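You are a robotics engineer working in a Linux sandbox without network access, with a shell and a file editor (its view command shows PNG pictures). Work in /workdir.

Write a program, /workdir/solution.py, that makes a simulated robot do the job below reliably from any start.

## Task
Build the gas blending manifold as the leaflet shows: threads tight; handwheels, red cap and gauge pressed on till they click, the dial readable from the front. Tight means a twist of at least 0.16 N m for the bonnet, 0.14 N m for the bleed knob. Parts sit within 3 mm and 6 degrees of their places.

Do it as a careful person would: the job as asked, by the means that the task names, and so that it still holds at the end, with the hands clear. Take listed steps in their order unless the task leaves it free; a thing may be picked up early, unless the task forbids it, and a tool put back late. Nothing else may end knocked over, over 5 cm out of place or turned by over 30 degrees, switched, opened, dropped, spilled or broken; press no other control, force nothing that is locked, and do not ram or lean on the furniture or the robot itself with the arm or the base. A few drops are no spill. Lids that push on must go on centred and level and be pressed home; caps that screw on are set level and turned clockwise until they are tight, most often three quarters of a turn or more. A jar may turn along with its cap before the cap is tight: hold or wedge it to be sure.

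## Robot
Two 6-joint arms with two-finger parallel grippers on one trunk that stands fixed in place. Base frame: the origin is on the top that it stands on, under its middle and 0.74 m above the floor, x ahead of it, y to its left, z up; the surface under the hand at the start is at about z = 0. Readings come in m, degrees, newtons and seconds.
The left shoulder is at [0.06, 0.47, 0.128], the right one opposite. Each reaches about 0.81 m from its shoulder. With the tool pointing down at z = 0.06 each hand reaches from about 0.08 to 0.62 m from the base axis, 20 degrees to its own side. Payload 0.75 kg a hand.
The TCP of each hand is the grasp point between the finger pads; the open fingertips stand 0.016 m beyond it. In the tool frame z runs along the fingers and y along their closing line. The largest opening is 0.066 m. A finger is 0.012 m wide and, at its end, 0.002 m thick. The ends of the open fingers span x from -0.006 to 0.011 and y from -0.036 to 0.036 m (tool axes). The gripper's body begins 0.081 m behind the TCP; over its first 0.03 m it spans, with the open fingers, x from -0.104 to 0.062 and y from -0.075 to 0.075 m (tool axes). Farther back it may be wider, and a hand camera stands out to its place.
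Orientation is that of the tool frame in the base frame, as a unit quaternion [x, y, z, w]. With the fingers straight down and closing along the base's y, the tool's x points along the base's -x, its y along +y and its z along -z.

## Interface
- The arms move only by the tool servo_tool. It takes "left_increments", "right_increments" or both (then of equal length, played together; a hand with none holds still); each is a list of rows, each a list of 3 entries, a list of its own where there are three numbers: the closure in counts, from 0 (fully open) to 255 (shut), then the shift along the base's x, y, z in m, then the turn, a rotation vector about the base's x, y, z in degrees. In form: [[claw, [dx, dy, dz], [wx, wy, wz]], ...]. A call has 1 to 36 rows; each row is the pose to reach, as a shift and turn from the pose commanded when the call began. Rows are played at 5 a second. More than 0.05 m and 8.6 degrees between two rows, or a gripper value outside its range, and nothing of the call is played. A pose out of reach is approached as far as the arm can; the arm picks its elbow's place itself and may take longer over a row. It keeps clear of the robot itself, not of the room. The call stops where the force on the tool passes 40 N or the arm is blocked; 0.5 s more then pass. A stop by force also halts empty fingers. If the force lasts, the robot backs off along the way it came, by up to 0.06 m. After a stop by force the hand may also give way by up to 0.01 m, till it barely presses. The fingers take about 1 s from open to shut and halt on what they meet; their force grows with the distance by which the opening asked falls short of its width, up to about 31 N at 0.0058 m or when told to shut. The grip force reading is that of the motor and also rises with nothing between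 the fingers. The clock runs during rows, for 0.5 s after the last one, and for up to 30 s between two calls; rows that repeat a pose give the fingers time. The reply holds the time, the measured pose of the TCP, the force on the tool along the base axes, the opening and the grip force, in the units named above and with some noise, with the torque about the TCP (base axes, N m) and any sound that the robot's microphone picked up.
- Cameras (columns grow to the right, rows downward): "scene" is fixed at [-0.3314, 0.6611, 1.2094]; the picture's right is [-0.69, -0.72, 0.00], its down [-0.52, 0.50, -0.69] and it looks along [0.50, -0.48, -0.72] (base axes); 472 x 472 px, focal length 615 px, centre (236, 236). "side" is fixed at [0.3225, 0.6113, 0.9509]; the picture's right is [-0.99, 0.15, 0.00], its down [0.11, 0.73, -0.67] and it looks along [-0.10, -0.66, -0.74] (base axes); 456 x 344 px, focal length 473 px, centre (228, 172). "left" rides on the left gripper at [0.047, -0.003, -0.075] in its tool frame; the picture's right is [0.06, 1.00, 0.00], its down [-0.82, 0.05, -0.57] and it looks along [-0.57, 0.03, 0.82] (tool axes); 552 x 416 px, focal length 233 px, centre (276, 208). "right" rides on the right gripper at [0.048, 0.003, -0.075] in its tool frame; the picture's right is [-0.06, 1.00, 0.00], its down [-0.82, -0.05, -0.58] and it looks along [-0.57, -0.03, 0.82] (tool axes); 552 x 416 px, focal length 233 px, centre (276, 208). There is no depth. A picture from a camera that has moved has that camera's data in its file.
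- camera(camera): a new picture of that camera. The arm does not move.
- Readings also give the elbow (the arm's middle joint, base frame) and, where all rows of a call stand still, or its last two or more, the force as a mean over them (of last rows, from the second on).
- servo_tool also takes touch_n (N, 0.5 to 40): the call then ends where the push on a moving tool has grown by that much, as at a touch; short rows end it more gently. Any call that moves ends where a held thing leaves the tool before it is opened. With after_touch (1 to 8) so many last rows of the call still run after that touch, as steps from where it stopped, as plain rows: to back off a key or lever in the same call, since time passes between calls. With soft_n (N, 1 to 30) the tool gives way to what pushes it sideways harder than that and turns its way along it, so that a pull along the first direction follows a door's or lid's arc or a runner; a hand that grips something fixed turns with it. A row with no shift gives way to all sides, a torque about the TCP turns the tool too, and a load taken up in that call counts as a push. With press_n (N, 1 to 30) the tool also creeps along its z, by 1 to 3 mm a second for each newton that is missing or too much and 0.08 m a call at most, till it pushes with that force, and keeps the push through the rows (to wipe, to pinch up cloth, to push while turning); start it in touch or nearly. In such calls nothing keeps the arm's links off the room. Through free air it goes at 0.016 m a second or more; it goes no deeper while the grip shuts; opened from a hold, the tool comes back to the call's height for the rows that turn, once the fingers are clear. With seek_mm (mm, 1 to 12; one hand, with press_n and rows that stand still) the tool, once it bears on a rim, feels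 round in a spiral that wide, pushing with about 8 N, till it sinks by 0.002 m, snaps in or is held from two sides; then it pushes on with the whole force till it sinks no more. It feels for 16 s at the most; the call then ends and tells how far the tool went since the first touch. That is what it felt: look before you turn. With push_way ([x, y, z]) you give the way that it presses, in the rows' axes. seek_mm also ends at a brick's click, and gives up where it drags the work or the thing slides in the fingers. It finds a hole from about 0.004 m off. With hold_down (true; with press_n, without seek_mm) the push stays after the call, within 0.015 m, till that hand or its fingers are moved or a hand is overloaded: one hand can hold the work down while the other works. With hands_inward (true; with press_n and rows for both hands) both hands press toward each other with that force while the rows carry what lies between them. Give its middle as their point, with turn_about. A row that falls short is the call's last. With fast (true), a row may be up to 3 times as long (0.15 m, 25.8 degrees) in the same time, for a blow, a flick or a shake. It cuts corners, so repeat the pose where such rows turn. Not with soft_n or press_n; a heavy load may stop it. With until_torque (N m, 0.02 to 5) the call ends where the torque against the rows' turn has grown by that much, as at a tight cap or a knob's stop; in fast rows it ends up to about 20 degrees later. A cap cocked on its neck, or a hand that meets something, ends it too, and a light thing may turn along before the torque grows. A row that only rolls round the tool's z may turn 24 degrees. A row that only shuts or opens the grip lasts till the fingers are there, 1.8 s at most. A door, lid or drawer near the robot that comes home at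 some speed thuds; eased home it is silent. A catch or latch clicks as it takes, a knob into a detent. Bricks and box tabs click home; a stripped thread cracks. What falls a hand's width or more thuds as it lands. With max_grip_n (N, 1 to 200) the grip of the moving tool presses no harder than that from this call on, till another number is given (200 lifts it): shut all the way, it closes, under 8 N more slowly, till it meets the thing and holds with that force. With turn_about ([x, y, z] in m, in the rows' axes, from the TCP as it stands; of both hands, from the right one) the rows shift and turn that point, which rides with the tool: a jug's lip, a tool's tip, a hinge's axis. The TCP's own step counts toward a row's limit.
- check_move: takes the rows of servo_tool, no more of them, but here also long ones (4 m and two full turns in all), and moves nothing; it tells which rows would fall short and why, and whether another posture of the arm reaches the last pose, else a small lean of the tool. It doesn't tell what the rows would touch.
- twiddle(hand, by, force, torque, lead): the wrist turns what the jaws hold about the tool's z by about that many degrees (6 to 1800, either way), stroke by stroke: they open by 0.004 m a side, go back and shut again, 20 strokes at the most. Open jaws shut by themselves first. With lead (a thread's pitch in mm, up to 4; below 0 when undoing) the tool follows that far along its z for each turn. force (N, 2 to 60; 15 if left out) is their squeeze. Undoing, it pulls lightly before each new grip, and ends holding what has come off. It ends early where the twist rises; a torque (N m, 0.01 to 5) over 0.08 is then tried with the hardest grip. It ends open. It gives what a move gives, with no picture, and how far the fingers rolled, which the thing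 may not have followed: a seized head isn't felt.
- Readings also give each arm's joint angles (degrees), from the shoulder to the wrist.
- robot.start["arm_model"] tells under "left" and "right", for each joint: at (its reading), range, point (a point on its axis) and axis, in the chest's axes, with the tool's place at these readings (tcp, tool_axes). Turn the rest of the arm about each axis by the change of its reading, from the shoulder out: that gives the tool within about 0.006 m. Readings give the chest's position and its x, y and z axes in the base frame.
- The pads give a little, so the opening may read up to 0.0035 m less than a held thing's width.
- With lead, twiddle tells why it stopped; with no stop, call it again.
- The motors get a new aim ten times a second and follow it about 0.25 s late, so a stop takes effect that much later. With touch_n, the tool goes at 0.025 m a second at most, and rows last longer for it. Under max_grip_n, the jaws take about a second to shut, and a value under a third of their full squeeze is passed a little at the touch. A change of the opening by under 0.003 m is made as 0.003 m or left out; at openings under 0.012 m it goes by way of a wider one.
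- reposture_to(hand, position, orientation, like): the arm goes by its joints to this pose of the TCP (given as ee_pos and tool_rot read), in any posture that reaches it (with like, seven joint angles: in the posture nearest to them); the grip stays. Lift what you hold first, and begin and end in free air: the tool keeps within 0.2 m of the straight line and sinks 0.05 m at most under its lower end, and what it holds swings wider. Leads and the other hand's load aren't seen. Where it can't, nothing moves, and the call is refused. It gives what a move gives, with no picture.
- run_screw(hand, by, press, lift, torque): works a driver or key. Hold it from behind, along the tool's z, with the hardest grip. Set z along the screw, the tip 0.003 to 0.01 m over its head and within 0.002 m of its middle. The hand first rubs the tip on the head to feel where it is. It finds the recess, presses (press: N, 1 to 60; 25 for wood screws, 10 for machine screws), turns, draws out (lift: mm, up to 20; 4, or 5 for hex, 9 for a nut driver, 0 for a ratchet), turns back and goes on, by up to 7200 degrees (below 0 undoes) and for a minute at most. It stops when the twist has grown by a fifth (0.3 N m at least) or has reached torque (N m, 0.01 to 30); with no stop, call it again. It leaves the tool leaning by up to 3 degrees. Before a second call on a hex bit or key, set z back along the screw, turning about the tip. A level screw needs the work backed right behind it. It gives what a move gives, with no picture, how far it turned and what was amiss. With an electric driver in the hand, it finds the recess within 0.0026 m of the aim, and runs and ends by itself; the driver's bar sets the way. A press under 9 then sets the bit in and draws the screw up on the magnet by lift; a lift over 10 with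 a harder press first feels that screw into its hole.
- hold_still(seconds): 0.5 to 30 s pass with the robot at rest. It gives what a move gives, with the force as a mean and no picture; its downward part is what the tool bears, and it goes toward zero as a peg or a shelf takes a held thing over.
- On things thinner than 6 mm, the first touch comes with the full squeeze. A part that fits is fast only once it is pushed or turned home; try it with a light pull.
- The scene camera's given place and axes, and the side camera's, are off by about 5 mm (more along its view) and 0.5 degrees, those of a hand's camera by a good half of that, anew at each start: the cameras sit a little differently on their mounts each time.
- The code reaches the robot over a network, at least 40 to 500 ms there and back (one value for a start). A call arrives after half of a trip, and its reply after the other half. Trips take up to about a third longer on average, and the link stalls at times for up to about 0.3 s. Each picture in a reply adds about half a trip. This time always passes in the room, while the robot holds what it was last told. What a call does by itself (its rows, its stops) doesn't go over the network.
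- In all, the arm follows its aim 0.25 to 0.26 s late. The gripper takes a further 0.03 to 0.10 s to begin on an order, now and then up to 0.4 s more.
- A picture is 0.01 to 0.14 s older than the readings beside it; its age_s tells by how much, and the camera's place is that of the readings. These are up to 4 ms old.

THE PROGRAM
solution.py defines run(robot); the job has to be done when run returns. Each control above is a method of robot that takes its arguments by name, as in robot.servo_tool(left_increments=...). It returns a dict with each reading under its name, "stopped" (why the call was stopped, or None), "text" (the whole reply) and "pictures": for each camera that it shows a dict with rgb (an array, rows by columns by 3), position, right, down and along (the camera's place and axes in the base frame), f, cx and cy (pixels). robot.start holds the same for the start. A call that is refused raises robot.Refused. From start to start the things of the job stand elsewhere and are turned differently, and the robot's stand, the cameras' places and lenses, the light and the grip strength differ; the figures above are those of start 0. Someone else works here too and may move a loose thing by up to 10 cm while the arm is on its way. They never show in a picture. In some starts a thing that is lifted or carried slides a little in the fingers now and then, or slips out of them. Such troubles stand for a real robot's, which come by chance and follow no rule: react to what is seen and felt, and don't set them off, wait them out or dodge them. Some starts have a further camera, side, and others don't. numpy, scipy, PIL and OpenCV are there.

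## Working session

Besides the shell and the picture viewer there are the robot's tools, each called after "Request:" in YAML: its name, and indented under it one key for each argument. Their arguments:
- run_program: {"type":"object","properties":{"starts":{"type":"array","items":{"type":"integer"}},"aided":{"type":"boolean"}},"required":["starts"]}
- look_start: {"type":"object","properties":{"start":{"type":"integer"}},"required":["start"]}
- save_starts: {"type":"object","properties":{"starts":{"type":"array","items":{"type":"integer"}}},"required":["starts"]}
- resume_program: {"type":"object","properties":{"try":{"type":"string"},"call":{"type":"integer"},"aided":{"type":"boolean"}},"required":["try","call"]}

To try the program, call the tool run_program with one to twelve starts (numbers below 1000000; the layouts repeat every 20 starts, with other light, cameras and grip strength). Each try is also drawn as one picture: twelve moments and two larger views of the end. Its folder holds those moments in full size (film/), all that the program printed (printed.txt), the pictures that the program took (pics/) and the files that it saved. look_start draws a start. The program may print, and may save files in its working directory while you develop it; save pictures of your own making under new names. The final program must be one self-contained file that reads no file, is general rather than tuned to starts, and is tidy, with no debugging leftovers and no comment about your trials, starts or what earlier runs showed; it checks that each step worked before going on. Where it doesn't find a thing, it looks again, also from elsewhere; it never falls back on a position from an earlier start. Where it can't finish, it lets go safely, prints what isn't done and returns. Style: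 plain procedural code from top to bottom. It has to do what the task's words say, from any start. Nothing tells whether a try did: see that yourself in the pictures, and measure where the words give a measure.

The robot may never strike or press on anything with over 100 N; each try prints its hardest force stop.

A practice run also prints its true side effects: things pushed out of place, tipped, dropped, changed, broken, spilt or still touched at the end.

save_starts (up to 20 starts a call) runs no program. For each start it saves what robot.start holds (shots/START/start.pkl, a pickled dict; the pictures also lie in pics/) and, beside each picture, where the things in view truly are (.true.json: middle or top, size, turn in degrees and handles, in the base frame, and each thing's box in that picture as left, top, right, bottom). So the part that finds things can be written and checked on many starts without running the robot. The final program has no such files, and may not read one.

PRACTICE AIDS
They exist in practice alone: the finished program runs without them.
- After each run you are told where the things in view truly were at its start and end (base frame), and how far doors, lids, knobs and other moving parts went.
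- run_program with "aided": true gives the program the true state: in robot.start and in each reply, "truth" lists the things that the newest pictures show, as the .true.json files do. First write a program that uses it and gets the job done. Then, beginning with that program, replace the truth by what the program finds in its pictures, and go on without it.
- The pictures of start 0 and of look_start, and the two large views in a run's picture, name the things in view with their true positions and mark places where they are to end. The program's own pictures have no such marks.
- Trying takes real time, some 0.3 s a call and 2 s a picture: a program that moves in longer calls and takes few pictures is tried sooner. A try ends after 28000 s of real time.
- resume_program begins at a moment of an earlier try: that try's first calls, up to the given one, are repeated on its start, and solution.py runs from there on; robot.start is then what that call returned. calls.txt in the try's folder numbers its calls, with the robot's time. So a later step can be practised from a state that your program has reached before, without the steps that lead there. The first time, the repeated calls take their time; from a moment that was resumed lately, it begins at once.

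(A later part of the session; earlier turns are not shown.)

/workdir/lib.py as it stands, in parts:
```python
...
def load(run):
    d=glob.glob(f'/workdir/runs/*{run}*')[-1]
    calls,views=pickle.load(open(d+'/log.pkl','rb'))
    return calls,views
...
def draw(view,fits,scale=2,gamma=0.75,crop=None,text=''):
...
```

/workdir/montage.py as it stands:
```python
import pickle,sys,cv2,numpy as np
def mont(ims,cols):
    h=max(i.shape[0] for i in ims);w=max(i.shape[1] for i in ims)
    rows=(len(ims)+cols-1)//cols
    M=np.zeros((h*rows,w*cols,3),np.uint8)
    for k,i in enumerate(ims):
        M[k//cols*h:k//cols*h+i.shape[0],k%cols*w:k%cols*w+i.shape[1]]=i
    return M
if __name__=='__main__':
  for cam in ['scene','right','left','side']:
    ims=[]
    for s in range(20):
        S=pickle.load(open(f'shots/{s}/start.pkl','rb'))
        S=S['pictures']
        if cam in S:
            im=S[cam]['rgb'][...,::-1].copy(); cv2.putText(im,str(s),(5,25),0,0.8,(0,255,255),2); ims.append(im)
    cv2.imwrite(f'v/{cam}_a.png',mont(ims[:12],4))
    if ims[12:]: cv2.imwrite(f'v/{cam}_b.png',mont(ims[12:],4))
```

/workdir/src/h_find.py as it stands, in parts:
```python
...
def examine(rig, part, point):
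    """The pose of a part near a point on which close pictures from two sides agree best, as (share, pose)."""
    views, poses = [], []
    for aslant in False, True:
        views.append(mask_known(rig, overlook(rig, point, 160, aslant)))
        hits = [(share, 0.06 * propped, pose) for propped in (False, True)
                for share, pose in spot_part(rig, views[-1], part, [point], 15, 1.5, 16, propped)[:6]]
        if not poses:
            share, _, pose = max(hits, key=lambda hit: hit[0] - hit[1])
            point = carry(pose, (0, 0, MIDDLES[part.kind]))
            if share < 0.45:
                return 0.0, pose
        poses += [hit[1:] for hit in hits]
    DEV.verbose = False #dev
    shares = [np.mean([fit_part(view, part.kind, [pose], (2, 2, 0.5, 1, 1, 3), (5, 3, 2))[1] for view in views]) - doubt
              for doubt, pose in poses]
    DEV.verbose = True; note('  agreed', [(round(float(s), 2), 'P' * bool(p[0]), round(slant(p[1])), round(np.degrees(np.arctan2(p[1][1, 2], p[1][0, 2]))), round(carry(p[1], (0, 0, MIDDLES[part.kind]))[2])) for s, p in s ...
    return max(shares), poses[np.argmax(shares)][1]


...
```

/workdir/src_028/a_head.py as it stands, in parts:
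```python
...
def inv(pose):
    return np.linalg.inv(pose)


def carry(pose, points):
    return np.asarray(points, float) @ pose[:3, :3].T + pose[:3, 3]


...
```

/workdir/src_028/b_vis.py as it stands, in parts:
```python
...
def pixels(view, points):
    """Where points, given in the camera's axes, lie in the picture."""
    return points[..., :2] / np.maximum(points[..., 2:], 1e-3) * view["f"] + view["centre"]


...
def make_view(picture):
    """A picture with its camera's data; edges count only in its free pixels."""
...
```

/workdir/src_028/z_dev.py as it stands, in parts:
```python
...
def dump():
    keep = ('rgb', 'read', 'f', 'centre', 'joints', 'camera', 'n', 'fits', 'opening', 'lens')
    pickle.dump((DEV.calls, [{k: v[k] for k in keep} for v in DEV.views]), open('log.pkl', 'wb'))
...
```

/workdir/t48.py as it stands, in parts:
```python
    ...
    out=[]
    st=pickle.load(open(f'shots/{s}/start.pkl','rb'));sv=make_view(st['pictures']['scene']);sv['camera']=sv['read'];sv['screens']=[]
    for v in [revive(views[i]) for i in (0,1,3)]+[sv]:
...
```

```bash
cd /workdir; grep -n "Mishap\|=====\|SABOT\|leaflet\|HELD" runs/029_start9/dev.txt | cut -c1-160 | head -50; sed -n 14,70p runs/029_start9/dev.txt | cut -c1-250
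```

```text
1:[14 v6] leaflet 0 [ 487.1  -150.16    0.      0.      0.      0.43]
2:[14 v6] ===== gauge t 30.5
14:[27 v10] SABOTAGE 38
16:Mishap: dropped.
288:Mishap: the gauge was not found.
544:Mishap: the gauge was not found.
774:Mishap: the gauge was not found.
1037:Mishap: the gauge was not found.
1224:Mishap: the gauge lies where the hand cannot get at it.
1454:Mishap: the gauge was not found.
1482:Mishap: the gauge is not where it was.
1483:[1246 v500] ===== cap t 7365.5
1494:[1259 v504] SABOTAGE 20
1496:Mishap: dropped.
1578:Mishap: the stem is not where it was.
[27 v10] SABOTAGE 38
checkpoint drop0 call 27
Mishap: dropped.
[29 v11]   chose 0 of which risk 0 at [ 403.24 -546.14  124.8 ] yaw -13 lean 0 [-13.   2. 108.   0.  70.  -0.] 66
[31 v12] sight manifold mat 0.77/184 [-0.6  -0.64 -1.15 -0.22 -0.08 -0.14]
[31 v12]   fit gauge 0.01/291 [ 0.02 -0.01  0.   -0.    0.   -0.  ] 10
[31 v12]   chose 0 of which risk 0 at [ 385.48 -547.84  209.2 ] yaw -13 lean 0 [-13.  -5.  99.  -0.  86.  -0.] 66
[34 v13]   spotted [(0.34, [504.0, -364.0, 27.0], 60), (0.31, [319.0, -765.0, 25.0], 90), (0.31, [319.0, -765.0, 25.0], 90), (0.3, [350.0, -805.0, 25.0], 90), (0.27, [498.0, -381.0, 25.0], 90)]
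[34 v13]   spotted [(0.6, [490.0, -378.0, 28.0], 75), (0.58, [497.0, -374.0, 28.0], 74), (0.52, [499.0, -374.0, 26.0], 107), (0.36, [362.0, -427.0, 27.0], 111), (0.35, [363.0, -423.0, 24.0], 70)]
[34 v13]   chose 45 of which risk 0 at [ 482.05 -379.2   110.35] yaw 12 lean 15 [ 12.   8. 104.   0.  53.  -0.] 66
[36 v14]   spotted [(0.28, [498.0, -374.0, 25.0], 90), (0.28, [497.0, -374.0, 25.0], 90), (0.25, [503.0, -373.0, 25.0], 90), (0.25, [506.0, -372.0, 25.0], 90), (0.21, [506.0, -367.0, 27.0], 60)]
[36 v14]   spotted [(0.46, [505.0, -370.0, 26.0], 85), (0.4, [496.0, -372.0, 25.0], 96), (0.39, [503.0, -372.0, 24.0], 98), (0.36, [497.0, -366.0, 28.0], 73), (0.36, [504.0, -378.0, 26.0], 102)]
[36 v14]   chose 40 of which risk 0 at [ 478.95 -356.71  103.6 ] yaw -27 lean 30 [ 26.   8. 110. -33.  48.  72.] 66
[39 v15]   spotted [(0.21, [492.0, -375.0, 25.0], 90), (0.21, [494.0, -377.0, 25.0], 90), (0.21, [497.0, -376.0, 25.0], 90), (0.18, [507.0, -362.0, 25.0], 90), (0.14, [492.0, -370.0, 25.0], 90)]
[39 v15]   spotted [(0.42, [499.0, -373.0, 22.0], 99), (0.4, [494.0, -371.0, 25.0], 99), (0.37, [492.0, -372.0, 28.0], 83), (0.34, [495.0, -372.0, 26.0], 98), (0.28, [518.0, -381.0, 24.0], 130)]
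[39 v15]   agreed [(0.24, '', 90, 105, 25), (0.2, '', 90, 100, 25), (0.2, 'P', 85, 101, 26), (0.2, 'P', 98, 76, 26), (0.19, 'P', 73, 109, 28), (0.18, '', 90, -81, 25), (0.18, 'P', 83, -103, 28)]
[39 v15]   chose 0 of which risk 0 at [ 314.36 -548.65  209.2 ] yaw -17 lean 0 [-17. -17. 112.   0.  86.   0.] 66
[42 v16]   spotted [(0.31, [231.0, -806.0, 25.0], 90), (0.31, [228.0, -801.0, 25.0], 90), (0.31, [228.0, -800.0, 25.0], 90), (0.28, [338.0, -420.0, 37.0], 60), (0.26, [254.0, -747.0, 25.0], 90)]
[42 v16]   spotted [(0.48, [239.0, -811.0, 26.0], 107), (0.42, [262.0, -753.0, 25.0], 75), (0.41, [246.0, -793.0, 25.0], 108), (0.36, [343.0, -427.0, 29.0], 111), (0.36, [340.0, -427.0, 28.0], 112)]
[42 v16]   chose 0 of which risk 0 at [ 245.69 -823.49  107.36] yaw -62 lean 0 [-62.  11.  99.   0.  70.  -0.] 66
[44 v17]   spotted [(0.24, [236.0, -824.0, 27.0], 60), (0.21, [228.0, -818.0, 25.0], 90), (0.21, [239.0, -821.0, 27.0], 60), (0.19, [225.0, -824.0, 25.0], 90), (0.18, [238.0, -822.0, 27.0], 60)]
[44 v17]   spotted [(0.34, [230.0, -819.0, 27.0], 101), (0.3, [230.0, -819.0, 26.0], 97), (0.26, [239.0, -818.0, 31.0], 72), (0.25, [226.0, -818.0, 29.0], 72), (0.24, [238.0, -816.0, 25.0], 85)]
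[44 v17]   chose 0 of which risk 0 at [ 270.09 -764.07  107.23] yaw -54 lean 0 [-54.   5. 108.  -0.  67.  -0.] 66
[47 v18]   spotted [(0.2, [249.0, -746.0, 27.0], 60), (0.19, [249.0, -753.0, 27.0], 60), (0.18, [251.0, -742.0, 25.0], 90), (0.18, [247.0, -758.0, 27.0], 60), (0.18, [248.0, -759.0, 27.0], 60)]
[47 v18]   spotted [(0.36, [252.0, -760.0, 30.0], 75), (0.35, [253.0, -760.0, 29.0], 104), (0.23, [253.0, -753.0, 29.0], 71), (0.19, [246.0, -750.0, 29.0], 48), (0.19, [251.0, -742.0, 25.0], 91)]
[47 v18]   chose 0 of which risk 0 at [ 252.85 -804.72  107.24] yaw -60 lean 0 [-60.   9. 102.  -0.  69.  -0.] 66
[50 v19]   spotted [(0.19, [237.0, -778.0, 25.0], 90), (0.18, [237.0, -778.0, 25.0], 90), (0.17, [234.0, -796.0, 25.0], 90), (0.17, [230.0, -779.0, 27.0], 60), (0.17, [239.0, -783.0, 25.0], 90)]
[50 v19]   spotted [(0.34, [241.0, -786.0, 28.0], 103), (0.22, [232.0, -794.0, 25.0], 106), (0.22, [242.0, -777.0, 27.0], 69), (0.22, [231.0, -779.0, 26.0], 69), (0.19, [232.0, -792.0, 26.0], 71)]
[50 v19]   chose 0 of which risk 0 at [ 433.79 -491.8   209.2 ] yaw -3 lean 0 [-3.  3. 90. -0. 87.  0.] 66
[53 v20]   spotted [(0.6, [370.0, -409.0, 36.0], 90), (0.45, [368.0, -400.0, 36.0], 90), (0.45, [528.0, -368.0, 27.0], 60), (0.44, [572.0, -370.0, 27.0], 60), (0.43, [368.0, -409.0, 36.0], 90)]
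[53 v20]   chose 40 of which risk 0 at [ 383.93 -406.63  117.4 ] yaw 11 lean 0 [ 11.  -2. 114.   0.  68.  -0.] 66
[55 v21]   spotted [(0.32, [355.0, -424.0, 25.0], 90), (0.23, [378.0, -396.0, 36.0], 90), (0.21, [372.0, -396.0, 36.0], 90), (0.14, [377.0, -425.0, 27.0], 60), (0.13, [371.0, -424.0, 27.0], 60)]
[55 v21]   spotted [(0.33, [374.0, -396.0, 38.0], 85), (0.3, [358.0, -413.0, 37.0], 88), (0.25, [356.0, -403.0, 74.0], 112), (0.2, [358.0, -402.0, 76.0], 106), (0.2, [359.0, -415.0, 31.0], 91)]
[55 v21]   chose 90 of which risk 0 at [ 500.16 -374.57  104.41] yaw 12 lean 30 [ 12.   5. 113.  -0.  31.   0.] 66
[58 v22]   spotted [(0.25, [513.0, -370.0, 25.0], 90), (0.24, [521.0, -369.0, 25.0], 90), (0.24, [513.0, -371.0, 25.0], 90), (0.24, [522.0, -369.0, 25.0], 90), (0.21, [535.0, -368.0, 25.0], 90)]
[58 v22]   spotted [(0.39, [529.0, -377.0, 29.0], 78), (0.35, [513.0, -368.0, 22.0], 96), (0.35, [513.0, -368.0, 22.0], 84), (0.34, [521.0, -366.0, 23.0], 96), (0.34, [522.0, -366.0, 24.0], 84)]
[58 v22]   chose 285 of which risk 110 at [ 542.11 -407.31   94.3 ] yaw 51 lean 45 [ -7.  17. 106.  57.  46. -95.] 66
[61 v23]   spotted [(0.13, [568.0, -370.0, 27.0], 60), (0.13, [559.0, -364.0, 25.0], 90), (0.12, [564.0, -367.0, 25.0], 90), (0.12, [557.0, -363.0, 27.0], 60), (0.12, [578.0, -363.0, 25.0], 90)]
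[61 v23]   spotted [(0.18, [577.0, -384.0, 39.0], 31), (0.18, [587.0, -384.0, 38.0], 9), (0.18, [581.0, -379.0, 36.0], 28), (0.18, [576.0, -382.0, 37.0], 8), (0.18, [587.0, -381.0, 24.0], 149)]
[61 v23]   spotted [(0.72, [370.0, -409.0, 35.0], 90), (0.65, [369.0, -409.0, 35.0], 89), (0.53, [368.0, -400.0, 37.0], 91), (0.48, [368.0, -410.0, 38.0], 91), (0.48, [513.0, -367.0, 27.0], 106)]
[61 v23]   chose 87 of which risk 42 at [ 505.73 -368.93  110.04] yaw 13 lean 15 [13. 13. 98. -0. 55.  0.] 66
[64 v24]   spotted [(0.31, [523.0, -370.0, 25.0], 90), (0.31, [523.0, -370.0, 25.0], 90), (0.3, [526.0, -370.0, 25.0], 90), (0.28, [515.0, -371.0, 25.0], 90), (0.28, [513.0, -372.0, 25.0], 90)]
[64 v24]   spotted [(0.4, [513.0, -370.0, 24.0], 95), (0.37, [523.0, -369.0, 25.0], 94), (0.36, [522.0, -368.0, 25.0], 86), (0.33, [517.0, -362.0, 28.0], 72), (0.33, [515.0, -369.0, 23.0], 85)]
[64 v24]   chose 0 of which risk 0 at [ 408.87 -377.9   107.5 ] yaw 15 lean 0 [ 15.   5. 108.   0.  67.  -0.] 66
[67 v25]   spotted [(0.19, [399.0, -392.0, 25.0], 90), (0.18, [398.0, -380.0, 25.0], 90), (0.17, [385.0, -384.0, 36.0], 90), (0.17, [383.0, -369.0, 36.0], 90), (0.14, [381.0, -394.0, 37.0], 60)]
[67 v25]   spotted [(0.37, [395.0, -381.0, 30.0], 84), (0.37, [395.0, -376.0, 30.0], 84), (0.18, [385.0, -392.0, 36.0], 90), (0.18, [385.0, -384.0, 36.0], 91), (0.17, [384.0, -383.0, 36.0], 88)]
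[67 v25]   chose 0 of which risk 0 at [ 373.85 -434.09  209.2 ] yaw 7 lean 0 [  7.  -8. 103.   0.  85.  -0.] 66
[70 v26]   spotted [(0.44, [489.0, -286.0, 25.0], 90), (0.37, [491.0, -292.0, 25.0], 90), (0.33, [551.0, -373.0, 27.0], 60), (0.33, [354.0, -417.0, 36.0], 90), (0.32, [520.0, -370.0, 25.0], 90)]
[70 v26]   chose 51 of which risk 6 at [ 481.85 -288.71  107.33] yaw 23 lean 15 [23. 13. 98. -0. 54. -0.] 66
[72 v27]   spotted [(0.19, [490.0, -294.0, 25.0], 90), (0.16, [488.0, -283.0, 35.0], 0), (0.16, [489.0, -274.0, 27.0], 60), (0.14, [489.0, -290.0, 27.0], 60), (0.13, [483.0, -286.0, 25.0], 90)]
[72 v27]   spotted [(0.21, [476.0, -278.0, 37.0], 32), (0.21, [489.0, -294.0, 25.0], 94), (0.2, [491.0, -282.0, 34.0], 10), (0.17, [490.0, -283.0, 32.0], 30), (0.17, [478.0, -270.0, 30.0], 49)]
[72 v27]   spotted [(0.5, [520.0, -368.0, 26.0], 99), (0.48, [583.0, -379.0, 24.0], 107), (0.48, [584.0, -379.0, 23.0], 107), (0.47, [544.0, -380.0, 26.0], 107), (0.46, [357.0, -405.0, 73.0], 81)]
[72 v27]   chose 104 of which risk 14 at [ 515.29 -385.42  104.15] yaw 11 lean 30 [ 11.   7. 111.  -0.  32.   0.] 66
[75 v28]   spotted [(0.26, [531.0, -365.0, 25.0], 90), (0.19, [542.0, -366.0, 27.0], 60), (0.18, [528.0, -366.0, 25.0], 90), (0.18, [539.0, -385.0, 27.0], 60), (0.17, [546.0, -365.0, 27.0], 60)]
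[75 v28]   spotted [(0.4, [535.0, -379.0, 26.0], 75), (0.35, [525.0, -363.0, 28.0], 81), (0.26, [531.0, -365.0, 25.0], 91), (0.22, [527.0, -379.0, 32.0], 51), (0.22, [530.0, -377.0, 25.0], 129)]
[75 v28]   chose 0 of which risk 0 at [ 254.71 -547.65  209.2 ] yaw -22 lean 0 [-22. -28. 121.   0.  88.   0.] 66
[78 v29]   spotted [(0.29, [332.0, -359.0, 37.0], 60), (0.28, [333.0, -369.0, 37.0], 60), (0.28, [295.0, -417.0, 37.0], 60), (0.27, [313.0, -415.0, 37.0], 60), (0.26, [218.0, -787.0, 27.0], 60)]
```

```bash
cd /workdir && cat > t49.py <<'E'
from lib import *
calls,views=load('029_start9')
pickle.dump((calls[:200],views[:60]),open('runs/029_start9/log.pkl','wb'))
cv2.imwrite('v/a.png',mont([draw(views[i],[],1,text=str(i)) for i in (12,13,16,20,21,25,26,29,30)],3))
E
python t49.py; sed -n 1215,1226p runs/029_start9/dev.txt | cut -c1-250;sed -n 1470,1483p runs/029_start9/dev.txt | cut -c1-250
```

```text
[1025 v410]   spotted [(0.39, [53.0, -394.0, 25.0], 90), (0.39, [57.0, -406.0, 25.0], 90), (0.33, [60.0, -410.0, 25.0], 90), (0.33, [62.0, -415.0, 25.0], 90), (0.29, [62.0, -415.0, 25.0], 90)]
[1025 v410]   spotted [(0.45, [60.0, -410.0, 26.0], 91), (0.44, [52.0, -395.0, 25.0], 90), (0.42, [63.0, -415.0, 26.0], 91), (0.39, [56.0, -405.0, 27.0], 92), (0.38, [64.0, -417.0, 24.0], 91)]
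[1025 v410]   chose 114 of which risk 114 at [  88.79 -415.52  104.23] yaw 170 lean 30 [  16.  -39.  153.   13.   93. -156.] 66
[1027 v411]   spotted [(0.49, [51.0, -394.0, 25.0], 90), (0.31, [64.0, -420.0, 25.0], 90), (0.31, [66.0, -425.0, 25.0], 90), (0.29, [67.0, -425.0, 25.0], 90), (0.28, [58.0, -411.0, 25.0], 90)]
[1027 v411]   spotted [(0.45, [51.0, -395.0, 25.0], 90), (0.37, [55.0, -427.0, 31.0], 110), (0.36, [54.0, -425.0, 28.0], 110), (0.31, [67.0, -425.0, 25.0], 91), (0.29, [66.0, -426.0, 25.0], 89)]
[1027 v411]   agreed [(0.68, '', 90, 24, 25), (0.49, '', 90, -154, 25), (0.43, '', 90, 25, 25), (0.39, 'P', 90, -153, 25), (0.39, '', 90, -154, 25), (0.38, '', 90, 26, 25), (0.38, 'P', 90, 26, 25)]
[1027 v411]   chose 165 of which risk 35 at [ 106.04 -435.48  169.46] yaw 162 lean 30 [   2.  -42.  141.   10.  109. -160.] 66
[1029 v412] NOT LOCATED manifold mat 0.62/52
[1029 v412]   chose 0 of which risk 0 at [ 308.16 -539.76  219.  ] yaw -16 lean 0 [-16. -19. 112.  -0.  88.   0.] 66
Mishap: the gauge lies where the hand cannot get at it.
[1033 v414]   chose 0 of which risk 0 at [ 402.66 -547.37  124.8 ] yaw -13 lean 0 [-13.   2. 108.  -0.  70.  -0.] 66
[1035 v415] sight manifold mat 0.79/178 [-0.07  0.3  -1.36 -0.19 -0.08  0.16]
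[1236 v495]   chose 240 of which risk 124 at [  88.79 -447.17  103.18] yaw 14 lean -12 [ 25. -57. 155.   2.  94.  11.] 66
[1238 v496]   spotted [(0.31, [71.0, -442.0, 25.0], 90), (0.3, [73.0, -445.0, 25.0], 90), (0.29, [65.0, -464.0, 25.0], 90), (0.27, [51.0, -440.0, 25.0], 90), (0.12, [60.0, -443.0, 25.0], 90)]
[1238 v496]   spotted [(0.38, [65.0, -464.0, 26.0], 92), (0.32, [51.0, -441.0, 26.0], 92), (0.32, [72.0, -444.0, 25.0], 92), (0.32, [71.0, -442.0, 25.0], 92), (0.14, [58.0, -438.0, 25.0], 86)]
[1238 v496]   chose 36 of which risk 0 at [ 160.22 -543.44  104.88] yaw -36 lean -12 [-36. -33. 145.   0.  80.   0.] 66
[1240 v497]   spotted [(0.45, [120.0, -516.0, 25.0], 90), (0.44, [124.0, -523.0, 25.0], 90), (0.37, [142.0, -525.0, 25.0], 90), (0.35, [141.0, -522.0, 27.0], 60), (0.34, [141.0, -523.0, 27.0], 60)]
[1240 v497]   spotted [(0.58, [120.0, -517.0, 24.0], 91), (0.56, [123.0, -523.0, 25.0], 91), (0.37, [142.0, -525.0, 24.0], 90), (0.29, [138.0, -517.0, 28.0], 108), (0.28, [144.0, -512.0, 28.0], 109)]
[1240 v497]   chose 63 of which risk 63 at [ 133.7  -491.68  101.82] yaw -118 lean 30 [ 29. -37. 153. -16.  90. 150.] 66
[1242 v498]   spotted [(0.45, [122.0, -519.0, 25.0], 90), (0.44, [120.0, -516.0, 25.0], 90), (0.44, [121.0, -516.0, 25.0], 90), (0.42, [123.0, -521.0, 25.0], 90), (0.19, [134.0, -518.0, 25.0], 90)]
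[1242 v498]   spotted [(0.57, [122.0, -520.0, 25.0], 91), (0.56, [120.0, -516.0, 25.0], 91), (0.42, [121.0, -515.0, 26.0], 92), (0.42, [124.0, -521.0, 26.0], 92), (0.29, [134.0, -521.0, 27.0], 112)]
[1242 v498]   agreed [(0.59, '', 90, -151, 25), (0.57, '', 90, -151, 25), (0.51, '', 90, -150, 25), (0.44, '', 90, -150, 25), (0.44, '', 90, 29, 25), (0.43, '', 90, 29, 25), (0.39, 'P', 91, -150, 25)]
[1242 v498]   chose 0 of which risk 0 at [ 147.71 -500.62  194.69] yaw -19 lean 0 [-19. -53. 136.   0.  97.   0.] 66
[1244 v499] sight manifold mat 0.73/563 [-1.85  2.19  0.88 -0.15 -0.23 -0.19]
Mishap: the gauge is not where it was.
[1246 v500] ===== cap t 7365.5
```

View /workdir/v/a.png

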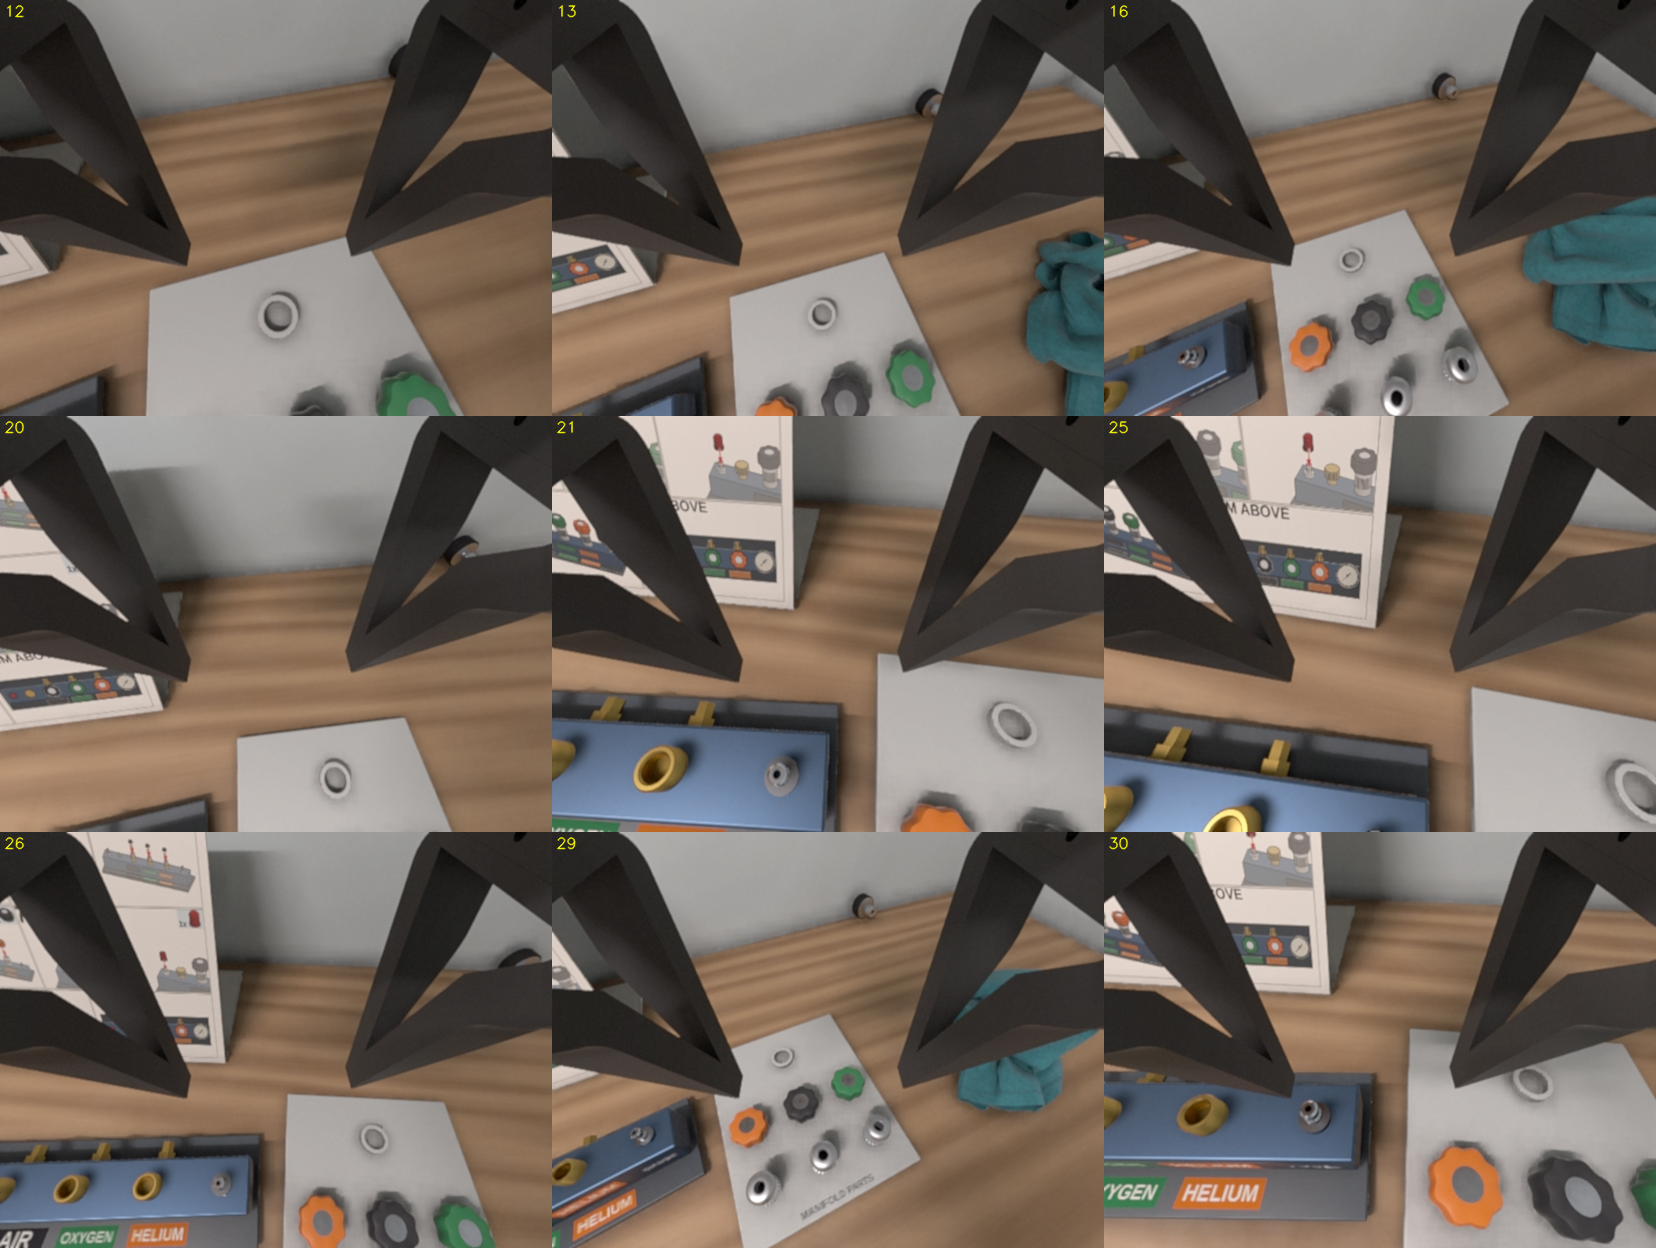

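```bash
cd /workdir && for s in 15 12 3; do echo "## $s"; grep "Mishap\|=====\|SABOT\|leaflet\|HELD\|agreed\|closed" runs/029_start$s/dev.txt | cut -c1-100; done
```

```text
## 15
[16 v7] leaflet -110 [ 459.39 -321.83    0.      0.      0.      1.19]
[16 v7] ===== gauge t 32.4
[24] t=48.5 closed pos [ 383.64 -524.4    52.75] F [1.82, -0.34, 0.55] M [0.01, 0.31, -0.01] w 48.4 
[29 v11] SABOTAGE 42
Mishap: dropped.
[44 v17]   agreed [(0.58, '', 60, -119, 35), (0.58, '', 60, -119, 35), (0.57, '', 60, -130, 35), (0.
Mishap: the black wheel is not where it was.
[73 v28]   agreed [(0.69, '', 0, 80, 18), (0.69, '', 0, 165, 18), (0.65, 'P', 1, -53, 20), (0.65, 'P
[83] t=283.6 closed pos [ 347.14 -534.45   45.58] F [3.33, -2.37, -0.34] M [0.13, 0.13, 0.16] w 48.4
[104 v37]   agreed [(0.79, '', 0, 142, 43), (0.78, '', 0, -109, 43), (0.74, 'P', 2, 105, 44), (0.74,
[113] t=353.5 closed pos [ 392.5  -581.25   53.91] F [-0.61, 0.17, -0.12] M [-0.01, -0.16, -0.03] w 
[115 v41] HELD 179.89510146501723 -269.8670187483582
[116 v42] ===== gauge t 356.8
[118 v42] SABOTAGE 0
Mishap: dropped.
[129 v47]   agreed [(0.79, '', 0, 143, 43), (0.78, '', 0, -117, 43), (0.74, 'P', 3, 98, 44), (0.74, 
[138] t=423.8 closed pos [ 397.25 -581.93   55.29] F [1.36, -0.26, -0.36] M [-0.02, -0.07, -0.05] w 
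[140 v51] HELD 179.83980965552547 -269.71670746042406
[141 v52] ===== gauge t 427.1
[144 v52] SABOTAGE 25
Mishap: dropped.
[155 v57]   agreed [(0.62, '', 90, -47, 33), (0.62, '', 90, -47, 33), (0.56, 'P', 90, -47, 34), (0.5
[165] t=510.9 closed pos [ 413.15 -600.28   47.58] F [-1.43, 0.83, -0.25] M [0.12, 0.27, 0.02] w 48.
[187 v66]   agreed [(0.82, '', 60, 89, 35), (0.82, '', 60, 89, 35), (0.82, '', 60, 88, 35), (0.81, '
[196] t=601.7 closed pos [ 394.5  -584.41   47.04] F [1.02, 0.25, -0.03] M [-0.08, 0.17, -0.07] w 48
[219 v75]   agreed [(0.81, '', 0, 145, 43), (0.8, '', 0, -115, 43), (0.76, 'P', 1, 112, 44), (0.76, 
[229] t=695.6 closed pos [ 394.36 -581.67   54.78] F [-2.77, 0.94, -0.42] M [0.0, -0.21, -0.02] w 48
[231 v79] HELD 179.95530987169576 89.98332190770554
[232 v80] ===== gauge t 698.9
[235 v80] SABOTAGE 25
Mishap: dropped.
[246 v85]   agreed [(0.87, '', 180, -55, 10), (0.86, '', 180, -142, 10), (0.86, '', 180, -121, 10), 
Mishap: the green wheel is not where it was.
[267] t=800.0 closed pos [ 365.4  -677.71   22.71] F [-4.56, 3.99, 0.0] M [-0.16, -0.11, -0.03] w 49
[293 v99]   agreed [(0.68, '', 90, 90, 33), (0.67, '', 90, 89, 33), (0.67, '', 90, -92, 33), (0.67, 
[302] t=897.5 closed pos [ 398.24 -570.76   45.98] F [-0.83, 0.11, -0.14] M [-0.07, 0.0, 0.03] w 48.
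[326 v108]   agreed [(0.79, '', 0, 147, 43), (0.78, '', 0, -105, 43), (0.74, 'P', 1, 119, 44), (0.74
[335] t=977.5 closed pos [ 390.93 -584.75   55.16] F [-1.0, 0.07, -0.21] M [-0.02, -0.21, 0.0] w 48.
[360 v116] ===== cap t 1011.3
[368] t=1023.6 closed pos [398.23  15.56  33.18] F [0.66, 0.54, 0.47] M [-0.14, 0.16, -0.01] w 12.5 
[372 v120] SABOTAGE 24
Mishap: dropped.
[384 v125]   agreed [(0.9, '', 0, 165, 18), (0.9, '', 0, -177, 18), (0.9, '', 0, 173, 18), (0.85, 'P
[393] t=1069.1 closed pos [401.71  18.24  32.48] F [1.11, 2.17, 0.23] M [-0.09, 0.01, 0.01] w 12.5 3
## 12
[14 v6] leaflet 0 [ 456.69 -249.26    0.      0.      0.      0.01]
[14 v6] ===== gauge t 29.1
[23] t=47.7 closed pos [ 382.21 -523.13   53.53] F [0.42, 0.25, -0.12] M [-0.07, -0.02, 0.04] w 48.4
[28 v10] SABOTAGE 43
Mishap: dropped.
[39 v15]   agreed [(0.84, '', 180, -107, 18), (0.84, '', 180, -9, 18), (0.8, 'P', 179, -112, 20), (0
[48] t=137.9 closed pos [ 376.69 -601.37   29.93] F [-2.46, 2.76, -0.07] M [-0.03, -0.1, -0.08] w 48
[70 v24]   agreed [(0.7, '', 90, 90, 33), (0.7, '', 90, 90, 33), (0.69, '', 90, 93, 33), (0.69, '', 
[79] t=223.8 closed pos [ 396.16 -567.5    44.56] F [0.74, -0.13, -0.12] M [-0.04, -0.02, 0.08] w 48
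[104 v33]   agreed [(0.82, '', 0, 157, 43), (0.82, '', 0, -118, 43), (0.78, 'P', 1, 162, 44), (0.78,
[114] t=315.7 closed pos [ 392.99 -577.47   53.9 ] F [4.51, -1.11, 2.01] M [0.15, 0.38, -0.09] w 48.
[116 v37] HELD 179.67067537492423 89.89255074125037
[117 v38] ===== gauge t 319.2
[120 v38] SABOTAGE 0
Mishap: dropped.
[130 v43]   agreed [(0.82, '', 0, 149, 44), (0.82, '', 0, -118, 43), (0.77, 'P', 1, 142, 44), (0.77,
[139] t=385.6 closed pos [ 386.59 -588.43   55.59] F [2.47, -1.15, 1.2] M [0.15, 0.32, -0.08] w 48.4
[141 v47] HELD 179.73886088903575 -269.97597205685753
[142 v48] ===== gauge t 389.1
[145 v48] SABOTAGE 21
Mishap: dropped.
[156 v53]   agreed [(0.87, '', 180, 7, 10), (0.87, '', 180, -126, 10), (0.86, '', 180, -126, 10), (0
Mishap: the green wheel is not where it was.
[178] t=482.3 closed pos [ 371.88 -670.4    22.2 ] F [1.08, -1.05, 0.59] M [0.12, 0.04, 0.0] w 48.7 
[201 v67]   agreed [(0.7, '', 90, -91, 33), (0.7, '', 90, -88, 33), (0.65, 'P', 92, -91, 34), (0.64,
Mishap: the gauge is not where it was.
[220 v75]   agreed [(0.69, '', 90, 90, 33), (0.69, '', 90, -91, 33), (0.69, '', 91, -90, 33), (0.68,
[229] t=643.8 closed pos [ 395.08 -567.92   44.88] F [0.82, -0.19, -0.34] M [-0.04, 0.01, 0.07] w 48
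[251 v84]   agreed [(0.82, '', 0, 152, 43), (0.81, '', 0, -115, 43), (0.77, 'P', 1, 130, 44), (0.77,
[260] t=739.7 closed pos [ 390.86 -581.78   55.7 ] F [0.67, -0.49, 0.33] M [-0.07, -0.26, 0.04] w 48
[262 v88] HELD 179.78917506934053 89.92007800678985
[263 v89] ===== gauge t 743.1
[265 v89] SABOTAGE 34
Mishap: dropped.
[276 v94]   agreed [(0.82, '', 0, 150, 43), (0.82, '', 0, -119, 43), (0.78, 'P', 1, 157, 45), (0.78,
[285] t=824.9 closed pos [ 389.68 -582.77   54.7 ] F [2.32, -0.9, -0.09] M [0.1, 0.26, -0.02] w 48.4
[310 v102] ===== cap t 861.7
[318] t=875.2 closed pos [396.19  15.95  33.98] F [0.08, -0.06, 0.68] M [-0.11, 0.14, -0.03] w 12.5 
[322 v106] SABOTAGE 42
Mishap: dropped.
[334 v111]   agreed [(0.76, 'P', 91, 54, 13), (0.75, 'P', 90, 55, 12), (0.75, 'P', 90, 55, 11), (0.6
[343] t=929.7 closed pos [414.66  38.04  26.03] F [4.64, 5.95, 1.8] M [-0.26, 0.12, -0.03] w 12.5 32
[367 v120]   agreed [(0.93, '', 93, 90, 16), (0.93, '', 93, 92, 16), (0.93, '', 93, 90, 16), (0.93, 
[376] t=1007.5 closed pos [ 401.48 -578.27   28.2 ] F [3.76, 0.4, 0.03] M [-0.13, 0.16, -0.17] w 12.
[399 v129]   agreed [(0.93, '', 93, 119, 16), (0.93, '', 93, 121, 16), (0.93, '', 93, 121, 16), (0.9
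[408] t=1080.2 closed pos [ 397.25 -575.22   26.96] F [2.27, 1.1, -0.94] M [-0.24, -0.02, -0.11] w 1
[431 v138]   agreed [(0.94, '', 0, 106, 18), (0.94, '', 0, 50, 18), (0.94, '', 0, 108, 18), (0.89, '
[440] t=1156.8 closed pos [ 396.44 -578.22   35.01] F [3.04, -0.09, -0.48] M [-0.12, 0.2, -0.1] w 12
## 3
[15 v6] leaflet 0 [ 472.37 -212.96    0.      0.      0.      1.64]
[15 v6] ===== gauge t 29.7
[23] t=46.7 closed pos [ 391.5  -530.24   54.9 ] F [1.73, -0.24, 0.2] M [0.05, -0.04, 0.0] w 48.3 32
[28 v10] SABOTAGE 36
Mishap: dropped.
[40 v15]   agreed [(0.63, 'P', 42, -86, 40), (0.62, 'P', 47, -83, 40), (0.62, 'P', 47, -83, 40), (0.
[50] t=133.8 closed pos [ 391.23 -529.26   51.04] F [0.58, -0.36, -0.11] M [-0.03, -0.16, -0.1] w 49
[71 v24]   agreed [(0.83, '', 0, -179, 43), (0.83, '', 0, -70, 43), (0.77, 'P', 1, -76, 44), (0.77, 
[81] t=212.2 closed pos [ 398.65 -475.71   53.31] F [3.44, -0.5, -0.1] M [0.03, 0.22, -0.05] w 48.3 
[83 v28] HELD 179.80983421060895 -269.51308966793
[84 v29] ===== gauge t 215.3
[87 v29] SABOTAGE 41
Mishap: dropped.
[99 v34]   agreed [(0.67, 'P', 158, -169, 28), (0.67, 'P', 158, -169, 28), (0.66, 'P', 157, -169, 27
Mishap: the orange wheel is not where it was.
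[114 v40]   agreed [(0.77, '', 0, -78, 18), (0.76, '', 0, -78, 18), (0.76, '', 0, -11, 18), (0.76, '
[124] t=335.0 closed pos [ 339.62 -470.39   38.48] F [1.82, -2.28, -0.52] M [0.22, -0.06, 0.13] w 50
Mishap: the arm was stopped: stopped in row 6 (right hand): the held thing left the tool; the comman
[145 v51]   agreed [(0.51, 'P', 152, 160, 29), (0.51, 'P', 152, 160, 29), (0.47, 'P', 153, 155, 26),
Mishap: the bonnet is not where it was.
[180 v65]   agreed [(0.76, '', 0, 79, 25), (0.76, '', 0, 175, 25), (0.71, 'P', 1, -172, 24), (0.71, 
Mishap: the orange wheel is not where it was.
[195 v71]   agreed [(0.76, '', 0, -17, 18), (0.76, '', 0, -4, 18), (0.76, '', 0, 22, 18), (0.76, '',
Mishap: the black wheel is not where it was.
[210 v77]   agreed [(0.62, '', 0, -23, 18), (0.62, '', 0, 142, 18), (0.57, 'P', 1, 75, 19), (0.56, '
[219] t=722.4 closed pos [ 302.88 -491.5    39.77] F [0.51, 0.27, -1.05] M [-0.03, -0.01, 0.03] w 49
[241 v86]   agreed [(0.84, '', 60, 130, 34), (0.84, '', 60, 130, 35), (0.84, '', 60, 129, 35), (0.78
[250] t=811.9 closed pos [ 334.38 -476.97   47.05] F [0.38, 0.44, -0.44] M [-0.09, 0.05, 0.06] w 48.
[272 v95]   agreed [(0.84, '', 0, 170, 43), (0.84, '', 0, -82, 43), (0.78, 'P', 1, 159, 43), (0.78, 
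[281] t=895.0 closed pos [ 342.64 -480.29   53.87] F [0.4, -0.32, -0.64] M [0.03, 0.15, 0.04] w 48.3
[283 v99] HELD 179.6377948105508 -269.7121263261465
[284 v100] ===== gauge t 898.2
[287 v100] SABOTAGE 0
Mishap: dropped.
[299 v105]   agreed [(0.82, '', 0, -101, 43), (0.82, '', 0, -88, 43), (0.82, '', 0, 175, 43), (0.76,
[308] t=958.5 closed pos [ 352.88 -484.27   54.3 ] F [-0.24, -0.14, -0.65] M [0.03, 0.11, -0.03] w 4
[310 v109] HELD 179.6972481794534 89.99314238062405
[311 v110] ===== gauge t 961.7
[314 v110] SABOTAGE 28
Mishap: dropped.
[326 v115]   agreed [(0.78, '', 60, 163, 35), (0.78, '', 60, 161, 35), (0.78, '', 60, 161, 35), (0.7
[335] t=1024.4 closed pos [ 333.1  -471.86   47.79] F [2.33, 0.83, -0.84] M [-0.14, 0.07, -0.05] w 4
[358 v124]   agreed [(0.83, '', 0, -81, 43), (0.83, '', 0, 57, 43), (0.83, '', 0, -176, 43), (0.77, 
[367] t=1108.9 closed pos [ 342.55 -478.21   54.49] F [-0.16, 0.07, -0.34] M [-0.06, -0.02, 0.04] w 
[390 v132] ===== cap t 1134.7
[399] t=1147.9 closed pos [411.44   9.58  31.52] F [-3.6, -4.38, 0.02] M [0.09, -0.17, 0.09] w 12.6 
[403 v136] SABOTAGE 44
Mishap: dropped.
[415 v141]   agreed [(0.93, '', 93, -178, 16), (0.93, '', 93, -179, 16), (0.93, '', 93, -180, 16), (
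[424] t=1198.4 closed pos [392.14  26.57  28.96] F [-1.97, -4.48, 0.15] M [0.06, 0.01, 0.02] w 12.6 
[452 v150]   agreed [(0.82, '', 93, -58, 16), (0.82, '', 93, -57, 16), (0.82, '', 93, -59, 16), (0.8
[461] t=1277.7 closed pos [341.85  15.51  25.46] F [-2.92, -2.56, -0.12] M [-0.01, -0.12, -0.1] w 12
[482 v159]   agreed [(0.95, '', 0, 77, 18), (0.95, '', 0, 169, 18), (0.9, 'P', 1, 145, 20), (0.9, 'P
[492] t=1340.2 closed pos [274.42  16.62  33.59] F [-0.05, -0.69, -0.17] M [-0.19, 0.14, -0.02] w 12
```

```bash
cd /workdir && cat > t50.py <<'E'
from lib import *
ims=[]
for s in (0,5,11,12,15,18,9,3):
    st=pickle.load(open(f'shots/{s}/start.pkl','rb'));v=make_view(st['pictures']['scene']);cam=v['read']
    x,y=np.meshgrid(np.arange(800,-200,-2.5),np.arange(400,-1100,-2.5),indexing='ij')
    at=pixels(v,carry(inv(cam),np.c_[x.ravel(),y.ravel(),0*x.ravel()])).reshape(*x.shape,2).astype(np.float32)
    im=cv2.remap(v['rgb'][...,::-1].copy(),at,None,cv2.INTER_LINEAR)
    for X in (700,650,600,0): cv2.line(im,(0,int((800-X)/2.5)),(600,int((800-X)/2.5)),(0,255,255),1)
    cv2.putText(im,str(s),(4,16),0,0.5,(0,255,255),1)
    ims.append(im)
cv2.imwrite('v/a.png',mont(ims,3))
E
python t50.py
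```

```text
(no output)
```

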